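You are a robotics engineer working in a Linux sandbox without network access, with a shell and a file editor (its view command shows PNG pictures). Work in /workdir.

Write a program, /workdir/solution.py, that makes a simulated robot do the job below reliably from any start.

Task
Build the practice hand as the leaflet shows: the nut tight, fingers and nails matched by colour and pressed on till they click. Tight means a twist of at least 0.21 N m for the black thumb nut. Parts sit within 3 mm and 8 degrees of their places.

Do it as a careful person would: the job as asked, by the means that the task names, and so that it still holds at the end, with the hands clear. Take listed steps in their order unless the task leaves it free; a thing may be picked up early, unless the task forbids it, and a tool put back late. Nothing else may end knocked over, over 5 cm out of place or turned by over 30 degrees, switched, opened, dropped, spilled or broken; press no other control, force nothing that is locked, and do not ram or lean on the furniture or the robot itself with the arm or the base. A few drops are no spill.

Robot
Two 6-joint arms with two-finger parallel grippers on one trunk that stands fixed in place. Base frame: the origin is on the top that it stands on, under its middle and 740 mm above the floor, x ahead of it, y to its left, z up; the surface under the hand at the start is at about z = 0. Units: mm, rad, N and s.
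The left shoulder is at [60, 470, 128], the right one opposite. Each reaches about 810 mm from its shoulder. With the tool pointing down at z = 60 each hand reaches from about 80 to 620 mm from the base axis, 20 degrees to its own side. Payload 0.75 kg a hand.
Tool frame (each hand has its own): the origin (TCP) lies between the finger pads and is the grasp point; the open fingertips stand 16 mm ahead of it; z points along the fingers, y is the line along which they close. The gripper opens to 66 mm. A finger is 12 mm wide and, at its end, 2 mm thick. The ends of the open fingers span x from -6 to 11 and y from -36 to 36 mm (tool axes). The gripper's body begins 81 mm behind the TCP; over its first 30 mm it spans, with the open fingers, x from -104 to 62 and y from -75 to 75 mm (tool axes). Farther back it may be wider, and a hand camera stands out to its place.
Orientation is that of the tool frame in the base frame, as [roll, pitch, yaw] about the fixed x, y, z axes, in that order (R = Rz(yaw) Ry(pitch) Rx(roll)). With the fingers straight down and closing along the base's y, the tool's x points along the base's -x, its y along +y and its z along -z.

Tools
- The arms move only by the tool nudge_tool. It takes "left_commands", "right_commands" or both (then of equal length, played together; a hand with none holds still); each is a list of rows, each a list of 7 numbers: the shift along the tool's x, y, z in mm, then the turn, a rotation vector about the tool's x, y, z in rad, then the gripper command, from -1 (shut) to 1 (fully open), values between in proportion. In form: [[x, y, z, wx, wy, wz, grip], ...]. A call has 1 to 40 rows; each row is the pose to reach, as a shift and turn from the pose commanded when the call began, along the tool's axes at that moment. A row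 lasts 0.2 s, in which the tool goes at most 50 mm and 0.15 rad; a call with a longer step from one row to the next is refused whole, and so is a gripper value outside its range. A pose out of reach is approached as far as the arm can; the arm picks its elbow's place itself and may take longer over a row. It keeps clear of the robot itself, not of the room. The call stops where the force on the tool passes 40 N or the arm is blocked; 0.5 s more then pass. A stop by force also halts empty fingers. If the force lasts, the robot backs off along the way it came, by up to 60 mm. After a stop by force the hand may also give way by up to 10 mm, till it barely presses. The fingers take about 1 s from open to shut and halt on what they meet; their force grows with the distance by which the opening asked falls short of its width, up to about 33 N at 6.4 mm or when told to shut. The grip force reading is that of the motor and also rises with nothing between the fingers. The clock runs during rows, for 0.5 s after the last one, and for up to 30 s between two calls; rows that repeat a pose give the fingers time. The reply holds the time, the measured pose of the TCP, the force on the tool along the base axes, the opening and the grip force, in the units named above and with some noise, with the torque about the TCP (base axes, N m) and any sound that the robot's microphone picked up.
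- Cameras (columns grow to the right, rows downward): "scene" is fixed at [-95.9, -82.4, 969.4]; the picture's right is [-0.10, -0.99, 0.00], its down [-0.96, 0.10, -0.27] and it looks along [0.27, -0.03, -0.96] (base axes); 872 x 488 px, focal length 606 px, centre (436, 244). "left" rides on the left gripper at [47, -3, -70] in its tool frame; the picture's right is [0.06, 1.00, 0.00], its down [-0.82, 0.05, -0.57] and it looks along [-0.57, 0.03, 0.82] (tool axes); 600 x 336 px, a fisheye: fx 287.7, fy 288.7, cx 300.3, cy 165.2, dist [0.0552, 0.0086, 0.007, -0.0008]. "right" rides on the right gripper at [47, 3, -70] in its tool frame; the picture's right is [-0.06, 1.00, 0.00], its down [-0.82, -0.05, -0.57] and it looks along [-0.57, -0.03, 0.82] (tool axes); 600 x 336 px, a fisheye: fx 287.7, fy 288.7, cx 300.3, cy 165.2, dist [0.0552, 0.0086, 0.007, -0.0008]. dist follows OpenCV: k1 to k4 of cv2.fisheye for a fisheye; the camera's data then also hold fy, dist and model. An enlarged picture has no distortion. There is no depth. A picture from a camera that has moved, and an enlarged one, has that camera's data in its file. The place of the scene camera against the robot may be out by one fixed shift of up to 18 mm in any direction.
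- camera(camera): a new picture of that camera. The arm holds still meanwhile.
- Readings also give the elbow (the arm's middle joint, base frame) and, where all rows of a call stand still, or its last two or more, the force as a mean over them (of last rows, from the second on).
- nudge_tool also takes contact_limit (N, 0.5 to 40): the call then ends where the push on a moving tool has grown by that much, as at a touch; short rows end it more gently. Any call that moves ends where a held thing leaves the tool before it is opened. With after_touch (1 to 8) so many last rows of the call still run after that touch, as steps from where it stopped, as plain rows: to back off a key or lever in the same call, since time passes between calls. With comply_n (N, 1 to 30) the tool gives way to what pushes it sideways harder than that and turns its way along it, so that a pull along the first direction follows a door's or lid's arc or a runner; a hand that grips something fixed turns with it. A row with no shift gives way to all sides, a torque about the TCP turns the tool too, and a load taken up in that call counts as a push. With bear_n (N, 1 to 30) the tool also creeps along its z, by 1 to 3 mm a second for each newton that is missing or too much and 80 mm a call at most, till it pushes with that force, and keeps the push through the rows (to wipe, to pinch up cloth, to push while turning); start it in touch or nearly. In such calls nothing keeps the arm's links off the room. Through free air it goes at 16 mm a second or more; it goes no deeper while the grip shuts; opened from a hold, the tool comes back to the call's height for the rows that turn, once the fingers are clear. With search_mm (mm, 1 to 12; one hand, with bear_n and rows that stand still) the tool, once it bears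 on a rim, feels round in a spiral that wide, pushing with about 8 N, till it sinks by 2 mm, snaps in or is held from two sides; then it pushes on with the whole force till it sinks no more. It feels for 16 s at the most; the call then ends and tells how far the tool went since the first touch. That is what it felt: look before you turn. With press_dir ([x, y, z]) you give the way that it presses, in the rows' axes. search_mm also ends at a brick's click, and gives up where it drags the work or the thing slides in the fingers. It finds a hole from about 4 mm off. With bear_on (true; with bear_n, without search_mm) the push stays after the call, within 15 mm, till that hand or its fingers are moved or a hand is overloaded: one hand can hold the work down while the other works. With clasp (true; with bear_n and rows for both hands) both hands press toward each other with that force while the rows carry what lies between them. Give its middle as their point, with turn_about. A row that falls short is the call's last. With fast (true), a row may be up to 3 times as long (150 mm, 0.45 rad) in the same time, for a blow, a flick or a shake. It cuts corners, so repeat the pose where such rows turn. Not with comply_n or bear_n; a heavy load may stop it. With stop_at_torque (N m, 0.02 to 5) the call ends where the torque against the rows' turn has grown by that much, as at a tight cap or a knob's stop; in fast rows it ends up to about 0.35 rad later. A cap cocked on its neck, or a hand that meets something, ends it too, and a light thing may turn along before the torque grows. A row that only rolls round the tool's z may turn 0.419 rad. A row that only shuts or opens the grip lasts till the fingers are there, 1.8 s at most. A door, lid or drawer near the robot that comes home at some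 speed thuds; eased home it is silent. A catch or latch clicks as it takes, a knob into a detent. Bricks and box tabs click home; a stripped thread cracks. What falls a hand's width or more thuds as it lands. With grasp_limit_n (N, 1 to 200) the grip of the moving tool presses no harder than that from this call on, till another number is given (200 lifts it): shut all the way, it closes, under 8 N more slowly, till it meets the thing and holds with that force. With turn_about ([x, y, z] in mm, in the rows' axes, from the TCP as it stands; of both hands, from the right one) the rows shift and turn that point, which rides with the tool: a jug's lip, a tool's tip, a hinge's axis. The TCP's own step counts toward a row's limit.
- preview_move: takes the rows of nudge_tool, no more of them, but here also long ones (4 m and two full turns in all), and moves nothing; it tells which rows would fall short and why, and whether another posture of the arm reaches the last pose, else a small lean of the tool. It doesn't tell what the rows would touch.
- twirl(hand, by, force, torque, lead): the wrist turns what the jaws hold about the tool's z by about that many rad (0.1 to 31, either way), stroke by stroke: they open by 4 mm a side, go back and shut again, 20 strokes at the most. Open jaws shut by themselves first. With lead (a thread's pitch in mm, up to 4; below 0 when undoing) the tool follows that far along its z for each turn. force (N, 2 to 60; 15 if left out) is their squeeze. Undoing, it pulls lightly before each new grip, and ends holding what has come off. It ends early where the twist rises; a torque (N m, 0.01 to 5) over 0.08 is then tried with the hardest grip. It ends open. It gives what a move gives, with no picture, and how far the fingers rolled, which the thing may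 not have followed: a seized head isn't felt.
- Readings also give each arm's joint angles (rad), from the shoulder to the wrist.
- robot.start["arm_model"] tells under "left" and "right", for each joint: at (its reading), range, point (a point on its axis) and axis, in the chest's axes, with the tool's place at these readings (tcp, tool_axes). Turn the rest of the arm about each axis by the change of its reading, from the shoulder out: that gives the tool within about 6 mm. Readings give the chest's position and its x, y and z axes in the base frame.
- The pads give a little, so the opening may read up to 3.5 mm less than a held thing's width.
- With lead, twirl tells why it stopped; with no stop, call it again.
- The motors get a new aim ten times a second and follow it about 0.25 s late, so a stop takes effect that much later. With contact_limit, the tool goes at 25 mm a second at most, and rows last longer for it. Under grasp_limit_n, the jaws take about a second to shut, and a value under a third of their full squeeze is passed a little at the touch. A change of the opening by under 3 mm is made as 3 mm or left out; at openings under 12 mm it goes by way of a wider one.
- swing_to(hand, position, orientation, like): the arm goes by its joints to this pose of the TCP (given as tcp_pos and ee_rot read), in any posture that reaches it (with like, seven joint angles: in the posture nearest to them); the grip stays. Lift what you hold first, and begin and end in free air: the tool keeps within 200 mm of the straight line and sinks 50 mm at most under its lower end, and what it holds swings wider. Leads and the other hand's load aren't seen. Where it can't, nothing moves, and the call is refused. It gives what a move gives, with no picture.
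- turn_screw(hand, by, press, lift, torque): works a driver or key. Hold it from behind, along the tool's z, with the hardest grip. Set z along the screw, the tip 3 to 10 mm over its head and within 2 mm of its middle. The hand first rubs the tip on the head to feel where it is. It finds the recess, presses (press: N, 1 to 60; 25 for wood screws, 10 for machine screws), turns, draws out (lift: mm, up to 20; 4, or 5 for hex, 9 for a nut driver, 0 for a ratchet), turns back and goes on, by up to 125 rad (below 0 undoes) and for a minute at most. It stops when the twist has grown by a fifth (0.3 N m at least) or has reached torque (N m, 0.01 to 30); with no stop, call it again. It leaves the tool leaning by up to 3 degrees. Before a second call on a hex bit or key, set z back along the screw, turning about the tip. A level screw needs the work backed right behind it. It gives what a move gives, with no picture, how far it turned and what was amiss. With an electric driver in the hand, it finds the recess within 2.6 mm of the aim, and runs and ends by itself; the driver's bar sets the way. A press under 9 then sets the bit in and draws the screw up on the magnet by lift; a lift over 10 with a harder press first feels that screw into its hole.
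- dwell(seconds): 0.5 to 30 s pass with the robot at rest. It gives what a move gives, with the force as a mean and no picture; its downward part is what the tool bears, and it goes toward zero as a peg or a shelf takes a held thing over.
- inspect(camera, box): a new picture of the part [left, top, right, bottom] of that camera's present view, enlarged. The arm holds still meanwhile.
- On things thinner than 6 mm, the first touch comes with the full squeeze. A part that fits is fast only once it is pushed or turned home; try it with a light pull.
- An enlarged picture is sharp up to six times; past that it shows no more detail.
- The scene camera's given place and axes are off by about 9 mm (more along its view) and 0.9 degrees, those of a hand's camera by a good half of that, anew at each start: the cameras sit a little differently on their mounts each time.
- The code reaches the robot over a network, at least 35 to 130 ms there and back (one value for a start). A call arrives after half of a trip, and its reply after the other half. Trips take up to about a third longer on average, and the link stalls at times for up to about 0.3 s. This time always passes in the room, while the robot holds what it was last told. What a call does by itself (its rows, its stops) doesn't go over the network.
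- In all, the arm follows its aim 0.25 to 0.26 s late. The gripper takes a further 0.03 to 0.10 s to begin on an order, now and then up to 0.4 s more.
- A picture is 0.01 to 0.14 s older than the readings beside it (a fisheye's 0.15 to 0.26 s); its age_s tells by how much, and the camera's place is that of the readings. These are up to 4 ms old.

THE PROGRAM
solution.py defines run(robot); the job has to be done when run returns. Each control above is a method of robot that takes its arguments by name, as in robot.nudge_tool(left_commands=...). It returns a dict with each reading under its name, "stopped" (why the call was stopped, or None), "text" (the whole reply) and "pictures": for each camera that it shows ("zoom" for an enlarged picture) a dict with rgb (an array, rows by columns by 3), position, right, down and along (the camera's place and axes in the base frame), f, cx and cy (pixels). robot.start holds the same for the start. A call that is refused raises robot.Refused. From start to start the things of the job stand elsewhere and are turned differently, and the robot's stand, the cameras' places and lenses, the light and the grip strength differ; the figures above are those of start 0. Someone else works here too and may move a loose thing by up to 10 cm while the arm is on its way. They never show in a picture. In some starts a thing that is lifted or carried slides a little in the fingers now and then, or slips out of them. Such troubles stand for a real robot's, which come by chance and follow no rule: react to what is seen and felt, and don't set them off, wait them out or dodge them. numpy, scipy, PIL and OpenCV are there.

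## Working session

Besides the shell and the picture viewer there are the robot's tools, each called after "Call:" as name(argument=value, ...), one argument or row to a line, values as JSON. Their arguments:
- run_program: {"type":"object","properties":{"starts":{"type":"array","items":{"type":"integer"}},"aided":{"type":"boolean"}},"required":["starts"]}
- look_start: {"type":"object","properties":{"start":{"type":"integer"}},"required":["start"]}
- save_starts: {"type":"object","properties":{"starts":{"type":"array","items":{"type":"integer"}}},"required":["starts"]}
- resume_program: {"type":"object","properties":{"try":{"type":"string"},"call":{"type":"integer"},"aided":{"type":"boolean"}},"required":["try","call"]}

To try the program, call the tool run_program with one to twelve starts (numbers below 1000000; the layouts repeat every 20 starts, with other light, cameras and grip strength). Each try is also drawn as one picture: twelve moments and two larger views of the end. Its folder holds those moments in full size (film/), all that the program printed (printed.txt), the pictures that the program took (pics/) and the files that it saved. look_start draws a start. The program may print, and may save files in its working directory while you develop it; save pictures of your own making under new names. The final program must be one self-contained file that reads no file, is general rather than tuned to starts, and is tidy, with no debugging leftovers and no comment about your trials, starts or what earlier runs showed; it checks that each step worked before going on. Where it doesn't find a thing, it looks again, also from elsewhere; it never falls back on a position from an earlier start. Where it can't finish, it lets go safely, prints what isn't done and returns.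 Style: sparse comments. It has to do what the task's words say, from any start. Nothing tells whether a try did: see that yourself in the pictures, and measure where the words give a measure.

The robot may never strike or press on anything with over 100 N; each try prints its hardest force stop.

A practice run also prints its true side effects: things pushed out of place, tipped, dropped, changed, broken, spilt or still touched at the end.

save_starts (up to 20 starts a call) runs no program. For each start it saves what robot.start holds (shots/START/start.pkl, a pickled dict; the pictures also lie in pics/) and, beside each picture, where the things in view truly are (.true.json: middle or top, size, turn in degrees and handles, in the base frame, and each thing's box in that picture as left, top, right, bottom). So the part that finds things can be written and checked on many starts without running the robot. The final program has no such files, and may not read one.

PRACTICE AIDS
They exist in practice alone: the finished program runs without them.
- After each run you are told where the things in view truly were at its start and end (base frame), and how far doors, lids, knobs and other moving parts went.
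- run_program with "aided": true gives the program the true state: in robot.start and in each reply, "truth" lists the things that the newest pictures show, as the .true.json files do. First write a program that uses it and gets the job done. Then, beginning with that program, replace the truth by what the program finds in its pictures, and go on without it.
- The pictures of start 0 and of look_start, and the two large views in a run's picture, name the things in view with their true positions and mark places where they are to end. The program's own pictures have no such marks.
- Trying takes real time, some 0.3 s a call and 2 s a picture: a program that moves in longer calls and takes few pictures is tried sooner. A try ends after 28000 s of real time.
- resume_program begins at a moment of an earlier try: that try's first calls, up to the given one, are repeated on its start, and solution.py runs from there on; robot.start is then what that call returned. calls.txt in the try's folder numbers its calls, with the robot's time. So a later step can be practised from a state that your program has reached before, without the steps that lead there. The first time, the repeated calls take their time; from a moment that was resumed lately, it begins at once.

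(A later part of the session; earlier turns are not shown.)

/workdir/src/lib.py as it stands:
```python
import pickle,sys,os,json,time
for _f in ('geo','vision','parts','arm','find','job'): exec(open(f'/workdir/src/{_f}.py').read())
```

```bash
cd /workdir/src; cat find.py; sed -n 1,400p vision.py
```

```text
# ---------------------------------------------------------------- finding things

GOOD, FAIR, POOR = .6, .48, .35


def outline_probes(view, feats, T, gap, most=90):
    S = sample_edges(view, feats, T, 1.5)
    S = S[np.abs(S[:, 6:9]).sum(1) > 0]
    S = S[np.isfinite(view.colours(apply(T, S[:, :3]))[:, 0])]
    S = S[::len(S) // most + 1]
    out = gap * unit(np.cross(S[:, 3:6], S[:, :3] - (inv(T) @ view.cam)[:3, 3]))
    return np.c_[S[:, :3] - out, S[:, :3] + out, S[:, 6:9], np.zeros(len(S)), 1 / np.sqrt(S[:, 10])]


def refind(view, feats, T, sigma, pivot=(0, 0, 0), match=Fit.share, gap=1.5):
    """Fits a thing known to be near T; where that matches badly, from other starting poses too."""
    best = fit(view, feats, T, sigma, min(max(sigma[:2]) * 1.3, 3), pivot=pivot)
    if match(best) < .85:
        rows = outline_probes(view, feats, T, gap)
        if len(rows) > 8:
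            poses = T @ scatter(sigma, 3000, pivot)
            for k in best_poses(view, rows, poses, 3, 2 * gap):
                U = polish(view, rows, poses[k], np.multiply(sigma, .3), pivot)
                best = max(best, fit(view, feats, U, sigma, 1.5, T, pivot), key=match)
    return best


def levelled(T, about):
    return pose(rz(yaw_of(T)), apply(T, about) - rz(yaw_of(T)) @ about)


def fit_lying(view, part, T, reach=2.5):
    """Fits a part that lies free; it counts as level unless a tilt explains the picture better."""
    loose = fit(view, part.features, T, (8, 8, 5, 7, 7, 10), reach, pivot=part.middle)
    if tilt_of(loose.T) > 25 * DEG and part.match(loose) > GOOD:
        return loose
    level = fit(view, part.features, levelled(loose.T, part.middle), (8, 8, 3, .4, .4, 10), 2, pivot=part.middle)
    tilted = tilt_of(loose.T) > 3 * DEG and loose.count() > 1.06 * level.count()
    return loose if tilted or part.match(loose) > part.match(level) + .1 else level


def colour_at(view, P):
    rgb = np.exp(view.colours(P)) - 12
    rgb = rgb[np.isfinite(rgb[:, 0])]
    hue = np.angle((rgb @ np.exp(2j * np.pi / 3 * np.arange(3))).sum())
    return min(HUES, key=lambda c: abs(wrap(HUES[c] * DEG - hue)))


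def footprint(part, T):
    """Discs, as (middle, radius), that cover a part."""
    length, width, _ = np.ptp(part.hull, axis=0) / 2
    return [(apply(T, part.middle + [x, 0, 0]), width + 4) for x in np.linspace(-1, 1, 7) * (length - width)]


def clear_of(P, discs):
    return np.all([np.ones(len(P), bool)] + [np.linalg.norm((P - middle)[:, :2], axis=1) > r for middle, r in discs], 0)


def search(view, part, area, floor, avoid=()):
    """The best match of a part within area (x0, x1, y0, y1) and clear of the discs to avoid, or None."""
    yaws = np.arange(0, part.period or 1e-3, min(2.2 / part.size, 10 * DEG))
    tilts = [np.eye(3)]
    if part in FINGERS or part in ROLLED.values():
        tilts += [ry(a * DEG) for a in (-21, -11, 11, 21)]
    if part is NUT:
        tilts += [rotv(36 * DEG * d) for d in ring(0, 0, 0, 1, 12)]
    if part in NAILS and floor != NAIL_STAND:
        tilts += [ry(20 * DEG)]
    turns = np.array([rz(a) @ R for a in yaws for R in tilts])
    poses, most = [], int(np.clip((area[1] - area[0]) / 16, 3, 14))
    for point, radius, tone in part.marks:
        spots = round_spots(view, area, floor + point[2], radius, tone)
        for spot in spots[clear_of(spots, avoid)][:most]:
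            T = np.tile(np.eye(4), (len(turns), 1, 1))
            T[:, :3, :3], T[:, :3, 3] = turns, spot - turns @ point
            poses.append(T)
    if not poses:
        return None
    poses = np.concatenate(poses)
    poses = poses[clear_of(poses[:, :3, :3] @ part.middle + poses[:, :3, 3], avoid)]
    best, best_score = None, 0
    for n, k in enumerate(best_poses(view, part.probes, poses, 14, 8) if len(poses) else ()):
        if n > 3 and best and part.match(best) > .75:
            break
        T = polish(view, part.probes, poses[k], (1.2, 1.2, 2, 2.5, 2.5, 80 / part.size), part.middle)
        if contrast(view, part.probes, T[None])[0] < .8 * best_score:
            continue
        for roll in ROLLS[1:] if part in ROLLED.values() else ROLLS[:1]:
            result = fit_lying(view, part, T @ roll)
            score, match = contrast(view, part.probes, (result.T @ inv(roll))[None])[0], part.match(result)
            if match > .45 and score > .2 and score * match > best_score \
                    and (not part.colour or colour_at(view, apply(result.T, ring(*part.marks[0][0], 2.5, 12))) == part.colour):
                best, best_score = result, score * match
    return best


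def search_plate(view, poses):
    found = []
    for k in best_poses(view, PLATE.probes, poses, 4, 15):
        T = polish(view, PLATE.probes, poses[k], (5, 5, 5, 1.5, 1.5, 2), PLATE.middle)
        found.append(fit(view, PLATE.features, T, (20, 20, 20, 4, 4, 5), 7, pivot=PLATE.middle))
        if PLATE.match(found[-1]) > .8:
            break
    return max(found, key=PLATE.match)


def ball(point, radius):
    return np.asarray(point, float) + radius * np.vstack([np.eye(3), -np.eye(3), ring(0, 0, 0, 1, 4, np.pi / 4)])


def around(part, T, margin):
    return (apply(T, part.hull)[:, None] + ball((0, 0, 0), margin)).reshape(-1, 3)


def calibrate_camera(arm):
    """Finds where the hand's camera truly sits, from the outline of the jaws."""
    view = arm.look(apply(arm.tool, np.vstack([ball((0, s * (arm.width / 2 + 3), 8), 20) for s in (-1, 1)])))
    view, feats = View(view.pictures, arm.given_mount), jaws(arm.width)
    rows = outline_probes(view, feats, np.eye(4), 1.)
    grid = np.mgrid[-16:16.1:1, -16:16.1:1, -16:16.1:4].reshape(3, -1).T
    poses = np.array([shift(*d) for d in grid @ arm.given_mount[:3, :3].T])
    best = max((fit(view, feats, poses[k], (10, 10, 10, .3, .3, .3), 1.5, pivot=TIP)
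                for k in best_poses(view, rows, poses, 3, 2)), key=Fit.count)
    if min(best.share("jaw-1"), best.share("jaw1")) < .75:
        return False
    arm.mount = inv(best.T) @ arm.given_mount
    return True


def calibrate_joints(arm, sightings, mount):
    """Fits the joints' zero errors and the arm's place to (motor angles, true camera pose) pairs; gives the misfit."""
    sigma = np.r_[25, 25, 1, np.multiply([.1, .1, 4, .01, 3, 3, 3, 3, 3], DEG), .1, .1, .1, np.full(3, .2 * DEG)]

    def model(x):
        x = x * sigma
        return arm.shoulder @ twist(x[:6]), x[6:12], twist(x[12:]) @ mount

    def misfit(x):
        base, offset, cam = model(x)
        errors = [untwist(cam @ inv(seen) @ base @ forward(q + offset)) for q, seen in sightings]
        return np.r_[np.ravel(errors / np.repeat([.7, .12 * DEG], 3)), x]

    result = least_squares(misfit, np.zeros(18), loss="soft_l1", f_scale=2)
    arm.base, arm.offset, arm.mount = model(result.x)
    return np.abs(result.fun[:-18]).max()


# ---------------------------------------------------------------- pictures

class Picture:
    def __init__(self, p):
        self.f, self.centre = p["f"], np.array([p["cx"], p["cy"]]) - .5
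        self.log = np.log(cv2.GaussianBlur(p["rgb"].astype(np.float32), (0, 0), .8) + 12)
        self.size = np.array(p["rgb"].shape[1::-1])

    def project(self, X):
        return X[..., :2] / np.maximum(X[..., 2:], 1e-3) * self.f + self.centre

    def shows(self, p, border=4):
        return (p > border).all(-1) & (p < self.size - border).all(-1)

    def read(self, p):
        p = p.astype(np.float32)
        return cv2.remap(self.log, p[..., 0], p[..., 1], cv2.INTER_LINEAR, borderMode=cv2.BORDER_REPLICATE)


class View:
    """Pictures from one camera pose, with the (features, pose) pairs that may stand in their way."""

    def __init__(self, pictures, cam, others=()):
        self.pictures, self.cam, self.others = sorted(pictures, key=lambda p: -p.f), cam, list(others)

    def behind(self, others):
        return View(self.pictures, self.cam, self.others + list(others))

    def colours(self, P):
        X = apply(inv(self.cam), P).reshape(-1, 3)
        out = np.full(X.shape, np.nan, np.float32)
        todo = np.flatnonzero(X[:, 2] > 5)
        for pic in self.pictures:
            p = pic.project(X[todo])
            ok = pic.shows(p, 1)
            p = np.rint(p[ok]).astype(int)
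            out[todo[ok]] = pic.log[p[:, 1], p[:, 0]]
            todo = todo[~ok]
        return out.reshape(np.shape(P))


def camera_pose(p):
    return pose(Rot.from_matrix(np.array([p["right"], p["down"], p["along"]]).T).as_matrix(), p["position"])


def fisheye_pixel(c, u, v):
    r = max(np.hypot(u, v), 1e-9)
    t = np.arctan(r)
    d = t * np.polyval([*c["dist"][::-1], 1], t * t) / r
    return c["cx"] + c["f"] * u * d, c["cy"] + c["fy"] * v * d


def fisheye_ray(c, x, y):
    a, b = (x - c["cx"]) / c["f"], (y - c["cy"]) / c["fy"]
    t = d = max(np.hypot(a, b), 1e-9)
    for _ in range(8):
        t = d / np.polyval([*c["dist"][::-1], 1], t * t)
    return a * np.tan(t) / d, b * np.tan(t) / d


def fisheye_box(c, X):
    """A strip of the fisheye picture whose enlargement, a square, holds the camera-frame points."""
    uv = np.clip(X[:, :2] / np.maximum(X[:, 2:], 5), -1.5, 1.5)
    lo, hi = uv.min(0), uv.max(0)
    u, v = (lo + hi) / 2
    v = np.clip(v, -.58, .58)
    s = min(max(hi[0] - u, hi[1] - v, v - lo[1], .14), 1.6)
    u = np.clip(u, s - 1.65, 1.65 - s)
    x0, x1, y = fisheye_pixel(c, u - s, v)[0], fisheye_pixel(c, u + s, v)[0], fisheye_pixel(c, u, v)[1]
    gain = .7 * c["f"] / (1 + u * u + v * v + s * s)
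    for _ in range(14):
        y, x0 = np.clip(y, 5, 331), np.clip(x0, 0, 585)
        x1 = np.clip(x1, x0 + 12, 600)
        box = [x0, y - 5, x1, y + 5]
        P = np.array([fisheye_ray(c, a, b) for a in box[::2] for b in box[1::2]])
        x0 += gain * (u - s - P[:, 0].min())
        x1 += gain * (u + s - P[:, 0].max())
        y += gain * (v - (P[:, 1].min() + P[:, 1].max()) / 2)
    return [int(round(k)) for k in box]


# ---------------------------------------------------------------- edge fitting

EDGE_FLOOR = .04


class Feature:
    """A flat loop, or the outline of a convex solid. Outward across its edge, tone . log(rgb) rises;
    blend is the weight of a change of any kind. Without a tone it only hides things.
    bore is the radius of a hole that goes from the loop right through the part."""

    def __init__(self, name, verts, tone=None, solid=True, step=1.5, sigma=.08, keep=None, blend=0., bore=0.):
        self.name, self.verts, self.tone, self.solid = name, np.asarray(verts, float), tone, solid
        self.step, self.sigma, self.keep, self.blend, self.bore = step, sigma, keep, blend, bore
        self.planes = np.unique(ConvexHull(self.verts).equations.round(5), axis=0) if solid else None

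    def moved(self, T):
        keep = self.keep and (lambda P: self.keep(apply(inv(T), P)))
        return Feature(self.name, apply(T, self.verts), self.tone, self.solid, self.step, self.sigma, keep, self.blend)

    def outline(self, T):
        """Vertices in clockwise order in the picture, for the part at T in the camera's frame."""
        X = apply(T, self.verts)
        d = unit(X.mean(0))
        if (X @ d).min() < 1:
            return None
        if not self.solid:
            facing = unit(np.cross(X - X[0], np.roll(X, -1, 0) - X[0]).sum(0)) @ d < -.15
            return self.verts[::-1] if facing else None
        a = unit(np.cross([0, 1, .01], d))
        return self.verts[ConvexHull(np.c_[X @ a, X @ np.cross(d, a)] / (X @ d)[:, None]).vertices]

    def samples(self, T):
        V = None if self.tone is None else self.outline(T)
        if V is None:
            return np.zeros((0, 3)), np.zeros((0, 3))
        P, along = walk(V, self.step)
        ok = self.keep(P) if self.keep else slice(None)
        return P[ok], along[ok]


def walk(V, step):
    sides = np.roll(V, -1, 0) - V
    ends = np.r_[0, np.cumsum(np.linalg.norm(sides, axis=1))]
    n = max(int(ends[-1] / step), 6)
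    s = (np.arange(n) + .5) * ends[-1] / n
    k = np.searchsorted(ends, s) - 1
    return V[k] + unit(sides[k]) * (s - ends[k])[:, None], unit(sides[k])


def hidden(X, things, margin=.4, skip=None):
    """Which camera-frame points lie behind a solid of the (features, pose) pairs, or in line with a jaw."""
    out = np.zeros(len(X), bool)
    near = 1 - (4 * margin + .5) / np.linalg.norm(X, axis=1)
    for feats, T in things:
        back = inv(T)
        eye, P = back[:3, 3], apply(back, X)
        blocked = np.ones(len(X), bool)
        for f in (f for f in feats if f.bore):
            middle = f.verts.mean(0)
            passes = [eye + (P - eye) * np.minimum((z - eye[2]) / (P[:, 2:] - eye[2] - 1e-9), 1) for z in (0, middle[2])]
            blocked &= np.linalg.norm((passes - middle)[..., :2], axis=2).max(0) > f.bore - margin
        for f in feats:
            if f.solid and f is not skip:
                a = f.planes[:, :3] @ eye + f.planes[:, 3] - margin
                b = (P - eye) @ f.planes[:, :3].T
                t = -a / np.where(np.abs(b) < 1e-9, 1e-9, b)
                enter = np.where(b < 0, t, 0).max(1)
                out |= blocked & (enter < np.where(b >= 0, t, np.inf).min(1)) & (enter < near + (f.name == "jaw"))
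    return out


def sample_edges(view, feats, T, margin):
    """Rows of: point, direction, tone, blend, sigma and feature number, for the edges in sight."""
    back = inv(view.cam)
    rows = [np.zeros((0, 12))]
    for k, f in enumerate(feats):
        P, along = f.samples(back @ T)
        if len(P):
            ok = ~hidden(apply(back @ T, P), [(feats, back @ T)], .1, f)
            rows.append(np.c_[P, along, np.tile([*f.tone, f.blend, f.sigma, k], (len(P), 1))][ok])
    S = np.vstack(rows)
    X = apply(back @ T, S[:, :3])
    return S[(X[:, 2] > 10) & ~hidden(X, [(f, back @ U) for f, U in view.others], margin)]


def response(slope, S):
    return np.einsum("nsc,nc->ns", slope, S[:, 6:9]) + S[:, 9:10] * np.sqrt(np.square(slope).mean(2))


def find_edges(view, S, T, reach):
    """Searches across each sampled edge, reach mm either way; gives the plane through the eye and what it finds."""
    T = inv(view.cam) @ T
    X, X2 = apply(T, S[:, :3]), apply(T, S[:, :3] + .1 * S[:, 3:6])
    n = len(X)
    plane, strength, grain, seen = np.zeros((n, 3)), np.zeros(n), np.ones(n), np.zeros(n, bool)
    for pic in view.pictures:
        k = np.flatnonzero(pic.shows(pic.project(X)) & ~seen)
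        if len(k) == 0:
            continue
        seen[k] = True
        p = pic.project(X[k])
        t = unit(pic.project(X2[k]) - p)
        out = np.c_[t[:, 1], -t[:, 0]]
        m = unit(np.cross(X[k], X2[k]))
        px_mm = pic.f / X[k, 2] / np.hypot(m[:, 0], m[:, 1])
        span = np.maximum(reach * px_mm, 2.5)
        half = int(np.clip(span.max(), 5, 24))
        step = np.maximum(span / half, .5)
        line = p[:, None] + (np.arange(-half - 2, half + 3) * step[:, None])[..., None] * out[:, None]
        profile = sum(pic.read(line + a * t[:, None]) for a in (-1.5, 0, 1.5)) / 3
        slope = (profile[:, 2:] - profile[:, :-2]) / np.minimum(step, 1.5)[:, None, None]
        g = response(slope, S[k])
        peak = np.where((g[:, 1:-1] >= g[:, :-2]) & (g[:, 1:-1] >= g[:, 2:]), g[:, 1:-1], 0)
        places, r = np.arange(-half, half + 1), np.arange(len(k))
        best = np.argmax(peak * np.exp(-.7 * (places / half) ** 2), 1)
        # the logarithm finds an edge in any light, but shifts it toward the dark side
        g = response(slope * np.exp(profile[:, 1:-1] - profile[r, best + 2, None]), S[k])
        top = np.argmax(np.where(np.abs(places + half - best[:, None]) * step[:, None] <= 2, g[:, 1:-1], -9), 1)
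        a, b, c = g[r, top], g[r, top + 1], g[r, top + 2]
        d = (top - half + np.clip((c - a) / np.maximum(2 * (2 * b - a - c), 1e-6), -.5, .5)) * step
        q = (p + d[:, None] * out - pic.centre) / pic.f
        plane[k] = unit(np.c_[out, -(q * out).sum(1)])
        strength[k], grain[k] = peak[r, best], np.maximum(step / 2, 1) / px_mm
    return plane @ view.cam[:3, :3].T, strength, grain, seen


class Fit:
    def __init__(self, T, names, good):
        self.T, self.names, self.good = T, names, good

    def count(self, *names):
        return int(self.good[np.isin(self.names, names)].sum() if names else self.good.sum())

    def share(self, *names):
        return self.count(*names) / max(np.isin(self.names, names).sum() if names else len(self.names), 6)


def fit(view, feats, T, prior, reach=3., centre=None, pivot=(0, 0, 0)):
    """Refines a part's pose T. prior: sigmas (mm, degrees) of the pivot about the pose centre, in the part's axes."""
    A = np.eye(6)
    A[:3, 3:] = np.cross(np.eye(3), pivot).T
    W0 = A.T @ np.diag(1 / np.square(np.r_[prior[:3], np.multiply(prior[3:], DEG)])) @ A
    centre = T if centre is None else centre
    reaches = [reach, reach]
    while reaches[-1] > .5:
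        reaches.append(max(reaches[-1] * .55, .5))
    for reach in reaches + [.5]:
        S = sample_edges(view, feats, T, .3 + reach / 3)
        *edges, seen = find_edges(view, S, T, reach)
        S, m, strength, grain = (a[seen] for a in (S, *edges))
        P, level = S[:, :3], m @ view.cam[:3, 3]
        sigma, trust = np.hypot(S[:, 10], .35 * grain), np.clip(strength / EDGE_FLOOR - 1, 0, 1)
        for cut in (2 * reach, reach, reach * .6, reach * .4):
            e = (apply(T, P) * m).sum(1) - level
            w = trust * np.clip(1 - (e / np.maximum(cut, 3 * sigma)) ** 2, 0, 1) ** 2 / (sigma ** 2 + (reach / 10) ** 2)
            local = m @ T[:3, :3]
            J = np.c_[local, np.cross(P, local)]
            H = J.T @ (J * w[:, None]) / 4 + W0
            T = T @ twist(-np.linalg.solve(H, J.T @ (w * e) / 4 + W0 @ untwist(inv(centre) @ T)))
    names = np.array([f.name for f in feats])[S[:, 11].astype(int)]
    return Fit(T, names, (trust > .3) & (np.abs(e) < 2.5 * sigma))


# ---------------------------------------------------------------- coarse search

RANDOM = np.random.default_rng(0)


def probes(loop, gap, tone, n, weight=1., blend=0.):
    """Rows of: point inside, point outside, tone, blend and weight, round an anticlockwise flat loop."""
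    P, along = walk(loop, np.linalg.norm(np.roll(loop, -1, 0) - loop, axis=1).sum() / (n + .5))
    out = np.cross(along, [0, 0, 1]) * gap
    return np.c_[P - out, P + out, np.tile([*tone, blend, weight / len(P)], (len(P), 1))]


def contrast(view, rows, poses):
    """How well the probes match at each pose, from -1 to 1."""
    out = []
    for k in range(0, len(poses), 2000):
        T = poses[k:k + 2000]
        a, b = (view.colours(P @ T[:, :3, :3].transpose(0, 2, 1) + T[:, None, :3, 3]) for P in (rows[:, :3], rows[:, 3:6]))
        c = np.nan_to_num(response((b - a).transpose(1, 0, 2), rows))
        out.append(rows[:, 10] @ np.tanh(c / .25) / rows[:, 10].sum())
    return np.concatenate(out)


def scatter(sigma, n, about=(0, 0, 0)):
    v = RANDOM.normal(size=(n, 6)) * np.r_[sigma[:3], np.multiply(sigma[3:], DEG)]
    v[0] = 0
    D = np.tile(np.eye(4), (n, 1, 1))
    D[:, :3, :3] = Rot.from_rotvec(v[:, 3:]).as_matrix()
    D[:, :3, 3] = v[:, :3] + about - D[:, :3, :3] @ np.asarray(about, float)
    return D


def best_poses(view, rows, poses, count, apart):
    """Numbers of the best matching poses that differ from each other."""
    score = contrast(view, rows, poses)
    order = np.argsort(-score)[:600]
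    marks = rows[::max(len(rows) // 6, 1), :3] @ poses[order, :3, :3].transpose(0, 2, 1) + poses[order, None, :3, 3]
    out = []
    while len(order) and len(out) < count:
        out.append(order[0])
        far = np.linalg.norm(marks - marks[0], axis=2).max(1) > apart
        order, marks = order[far], marks[far]
    return out


def polish(view, rows, T, sigma, about):
    for scale in (1, .6, .35):
        poses = T @ scatter(np.multiply(sigma, scale), 250, about)
        poses = poses[np.argsort(-contrast(view, rows, poses))[:8]]
        T = poses[0] @ twist(np.mean([untwist(inv(poses[0]) @ U) for U in poses], 0))
    return T


def round_spots(view, area, z, radius, tone):
    """Middles of round patches at height z, the clearest first; area is x0, x1, y0, y1."""
    xs, ys = np.meshgrid(np.arange(*area[:2]), np.arange(*area[2:]))
    level = np.einsum("yxc,c->yx", view.colours(np.stack([xs, ys, np.full(xs.shape, z)], -1)), tone)
    pad, gap = int(radius * 1.5 + 3), max(1.5, .3 * radius)
    level = np.pad(level, pad, constant_values=np.nan)
    score = np.zeros(xs.shape, np.float32)
    for d in ring(0, 0, 0, 1, 12):
        (i, j), (k, m) = (pad + np.rint(d[1::-1] * r).astype(int) for r in (radius - gap, radius + gap))
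        c = level[k:k + xs.shape[0], m:m + xs.shape[1]] - level[i:i + xs.shape[0], j:j + xs.shape[1]]
        score += np.tanh(np.nan_to_num(c) / .3)
    score = cv2.GaussianBlur(score, (0, 0), .8)
    peaks = np.argwhere((score >= cv2.dilate(score, np.ones((7, 7), np.uint8))) & (score > 1.5))
    i, j = peaks[np.argsort(-score[tuple(peaks.T)])].T
    return np.c_[xs[i, j], ys[i, j], np.full(len(i), z)]
```

View /workdir/v/a.png

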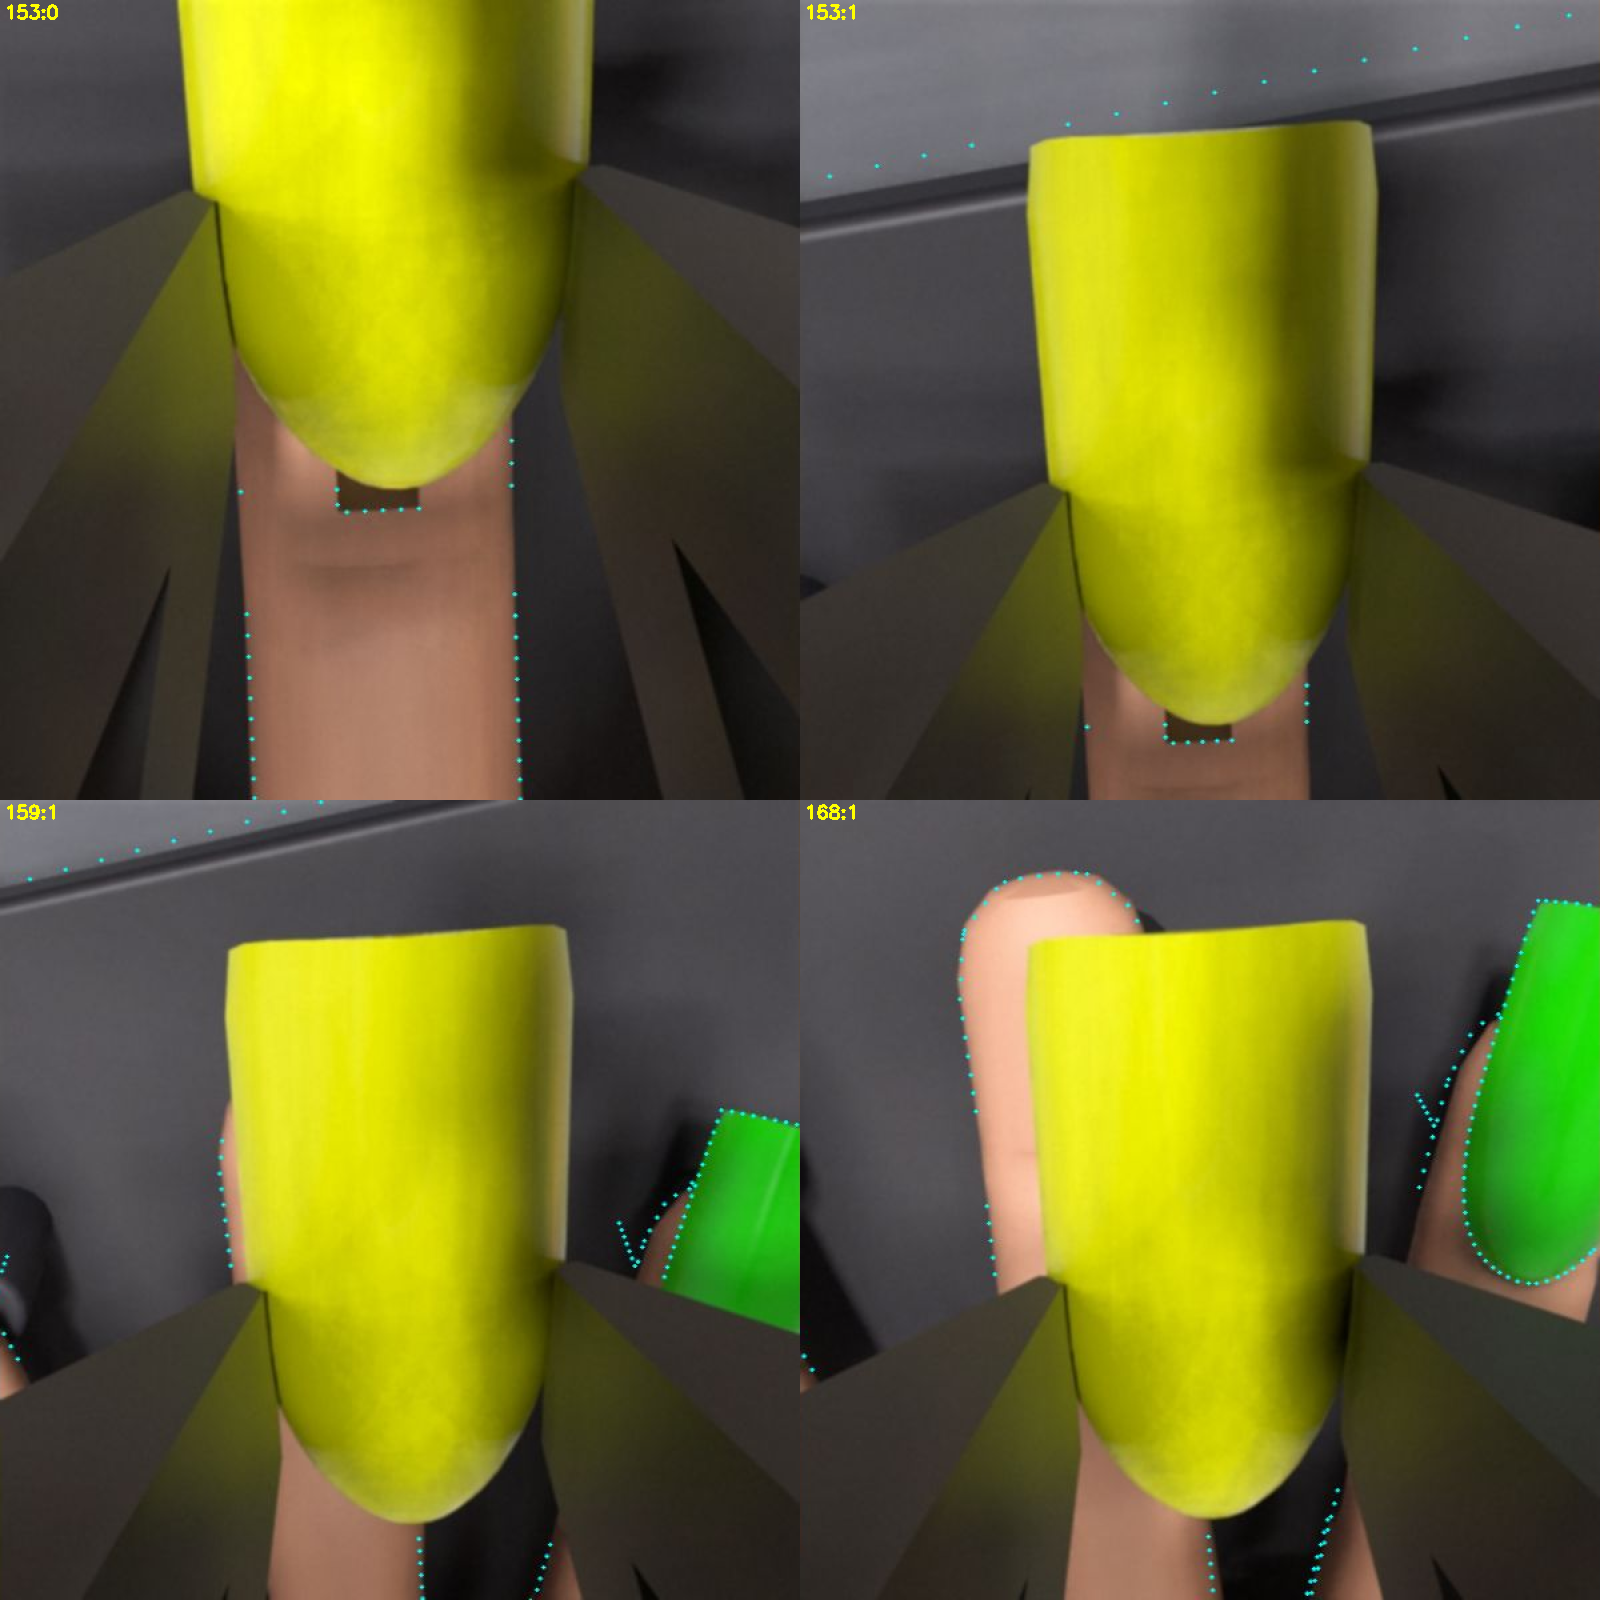

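```bash
cd /workdir/runs; for d in 051_* 057_*; do echo "$d $(grep ' asm ' $d/notes.txt | awk '{print $3}' | sort -n | head -8 | tr '\n' ' ')  n=$(grep -c ' asm ' $d/notes.txt) plate=$(grep -c '^plate' $d/notes.txt)"; done; cat /workdir/dev/off.py | head -40; cat /workdir/dev/sv.py | head -40
```

```text
051_start1 0.55 0.60 0.61 0.62 0.62 0.62 0.64 0.64   n=71 plate=1
051_start11 0.57 0.59 0.59 0.60 0.61 0.62 0.62 0.62   n=75 plate=1
051_start12 0.53 0.54 0.56 0.57 0.59 0.60 0.62 0.62   n=73 plate=1
051_start13 0.56 0.60 0.61 0.63 0.63 0.63 0.64 0.66   n=71 plate=1
051_start14 0.58 0.64 0.64 0.64 0.66 0.66 0.66 0.66   n=70 plate=1
051_start15 0.60 0.60 0.61 0.61 0.62 0.62 0.62 0.63   n=75 plate=1
051_start2 0.41 0.45 0.45 0.49 0.50 0.50 0.50 0.52   n=80 plate=2
051_start3 0.54 0.55 0.56 0.57 0.59 0.59 0.59 0.61   n=73 plate=1
051_start5 0.57 0.58 0.59 0.60 0.60 0.62 0.62 0.63   n=73 plate=1
051_start6 0.52 0.57 0.59 0.59 0.61 0.61 0.63 0.63   n=73 plate=1
051_start7 0.49 0.50 0.52 0.56 0.56 0.56 0.57 0.58   n=75 plate=1
051_start8 0.57 0.60 0.61 0.61 0.62 0.62 0.63 0.63   n=66 plate=1
057_start20 0.58 0.58 0.60 0.60 0.61 0.61 0.63 0.64   n=77 plate=1
057_start22 0.53 0.58 0.61 0.62 0.62 0.62 0.64 0.65   n=76 plate=1
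057_start24 0.53 0.62 0.63 0.64 0.64 0.65 0.67 0.68   n=74 plate=1
057_start25 0.58 0.60 0.61 0.62 0.64 0.65 0.65 0.66   n=79 plate=1
057_start29   n=0 plate=0
057_start30 0.48 0.53 0.53 0.55 0.57 0.58 0.59 0.59   n=76 plate=1
057_start33 0.52 0.54 0.57 0.58 0.59 0.60 0.61 0.62   n=78 plate=1
057_start35 0.60 0.63 0.63 0.64 0.65 0.65 0.66 0.67   n=136 plate=1
057_start36 0.55 0.60 0.60 0.61 0.61 0.61 0.62 0.62   n=74 plate=1
057_start37 0.60 0.60 0.61 0.61 0.62 0.63 0.65 0.65   n=76 plate=1
057_start39 0.32 0.33 0.33 0.33 0.33 0.33 0.33 0.34   n=229 plate=80
057_start56 0.56 0.56 0.57 0.59 0.59 0.61 0.62 0.62   n=74 plate=1
import pickle,glob,json,sys
exec(open('/workdir/src/lib.py').read())
np.set_printoptions(precision=2, suppress=True, linewidth=200)
ALL=[PLATE,BLOCK,PALM,WASHER,NUT]+FINGERS+NAILS; BY={p.name:p for p in ALL}
def u6(T): return untwist(T)/np.repeat([1,DEG],3)
def looks(run, st):
    """Hand-camera views of a run, in order."""
    L=pickle.load(open(f'/workdir/runs/{run}/log.pkl','rb')); S=pickle.load(open(f'/workdir/runs/{st}','rb'))
    files=sorted(f for f in glob.glob(f'/workdir/runs/{run}/pics/*.png') if not f.split('/')[-1].startswith('000'))
    key=lambda p:(p['f'],p['cx'],p['cy'],tuple(p['position'])); files={key(json.load(open(f[:-3]+'json'))):f for f in files}
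    out=[]; prev=None; width={'left':66,'right':66}
    for i,(n,k,r) in enumerate(L):
        if isinstance(r,dict):
            for s in width: width[s]=r.get(s+'_width',width[s])
        if n=='inspect' and k['camera']!='scene':
            p=dict(r['pictures']['zoom']); p['rgb']=cv2.imread(files[key(p)])[:,:,::-1]; A=S['arms'][k['camera']]
            if prev!=i-1 or out[-1]['side']!=k['camera']:
                q=inverse(inv(A['shoulder'])@camera_pose(p)@inv(A['given_mount'])); tool=A['base']@forward(q+A['offset'])
                out.append(dict(call=i,pics=[],tool=tool,cam=tool@A['mount'],width=width[k['camera']],side=k['camera']))
            out[-1]['pics'].append(p); prev=i
    for o in out: o['view']=View([Picture(p) for p in o['pics']],o['cam'],[(jaws(o['width'],None),o['tool'])])
    return out,S
def resid(view,feats,T):
    """Mean outward offset (mm) of the found edges, by feature name."""
    S=sample_edges(view,feats,T,.4); m,st,gr,seen=find_edges(view,S,T,.5)
    e=-((apply(T,S[:,:3])-view.cam[:3,3])*m).sum(1); ok=seen&(st>.06); names=np.array([f.name for f in feats])[S[:,11].astype(int)]
    return {str(n):round(float(np.median(e[ok&(names==n)])),2) for n in dict.fromkeys(names) if (ok&(names==n)).sum()>4}
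def surveys(run):
    """Scene views of a run: lists of consecutive scene pictures."""
    L=pickle.load(open(f'/workdir/runs/{run}/log.pkl','rb')); S=pickle.load(open(f'/workdir/runs/{run}/st_end.pkl','rb'))
    files=sorted(f for f in glob.glob(f'/workdir/runs/{run}/pics/*.png') if not f.split('/')[-1].startswith('000'))
    key=lambda p:(p['f'],p['cx'],p['cy'],tuple(p['position'])); F={}
    for f in files: F.setdefault(key(json.load(open(f[:-3]+'json'))),[]).append(f)
    out=[]; prev=None
    for i,(n,k,r) in enumerate(L):
        if n=='inspect' and k['camera']=='scene':
            p=dict(r['pictures']['zoom']); p['file']=F[key(p)].pop(0); p['rgb']=cv2.imread(p['file'])[:,:,::-1]
            if prev!=i-1: out.append([])
            out[-1].append(p); prev=i
    return [(View([Picture(p) for p in ps],S['scene_cam']),ps) for ps in out if len(ps)==4]
import sys,time
exec(open('/workdir/dev/off.py').read())
NAMES={'pink wrist block':BLOCK,'practice palm':PALM,'wrist washer':WASHER,'black thumb nut':NUT,'practice thumb':FINGERS[0],'index finger':FINGERS[1],'middle finger':FINGERS[2],'ring finger':FINGERS[3],'little finger':FINGERS[4],'black trainer plate':PLATE}
NAMES.update({c+' false nail':n for c,n in zip(TONES,NAILS)})
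def truth(run):
    s=int(run.split('start')[1])%20
    return {NAMES[t['name']]:t for t in json.load(open(f'/workdir/shots/{s}/pics/000_scene.true.json'))['things'] if t['name'] in NAMES}
def first(run):
    S=pickle.load(open(f'/workdir/runs/{run}/st_pink_block.pkl','rb')); v,ps=surveys(run)[0]; tr=truth(run)
    P=S['at']['plate']; t=tr[PLATE]
    M=P@shift(*PLATE.middle[:2])@inv(flat(*t['centre'][:2],0,(t['yaw']+90)*DEG))
    return v,{p:apply(M,t['centre']) for p,t in tr.items()},S
RUNS=[r.split('/')[-2] for r in sorted(glob.glob('/workdir/runs/05[01]_*/st_pink_block.pkl'))]
if __name__=='__main__':
    for run in RUNS:
        v,tr,S=first(run); out=[]
        for name in sys.argv[1:]:
            p=BY[name]; t0=time.time(); r=search(v,p,(-20,440,-450,420),floor_of(p))
            e=r and p in tr and norm((apply(r.T,p.middle)-tr[p])[:2])
            out.append(f'{name}: '+(f'{p.match(r):.2f} err {e:.0f} '+' '.join(f'{r.share(k):.2f}' for k in p.keys) if r else 'None')+f' ({time.time()-t0:.1f}s)')
        print(run,' | '.join(out),flush=True)
```

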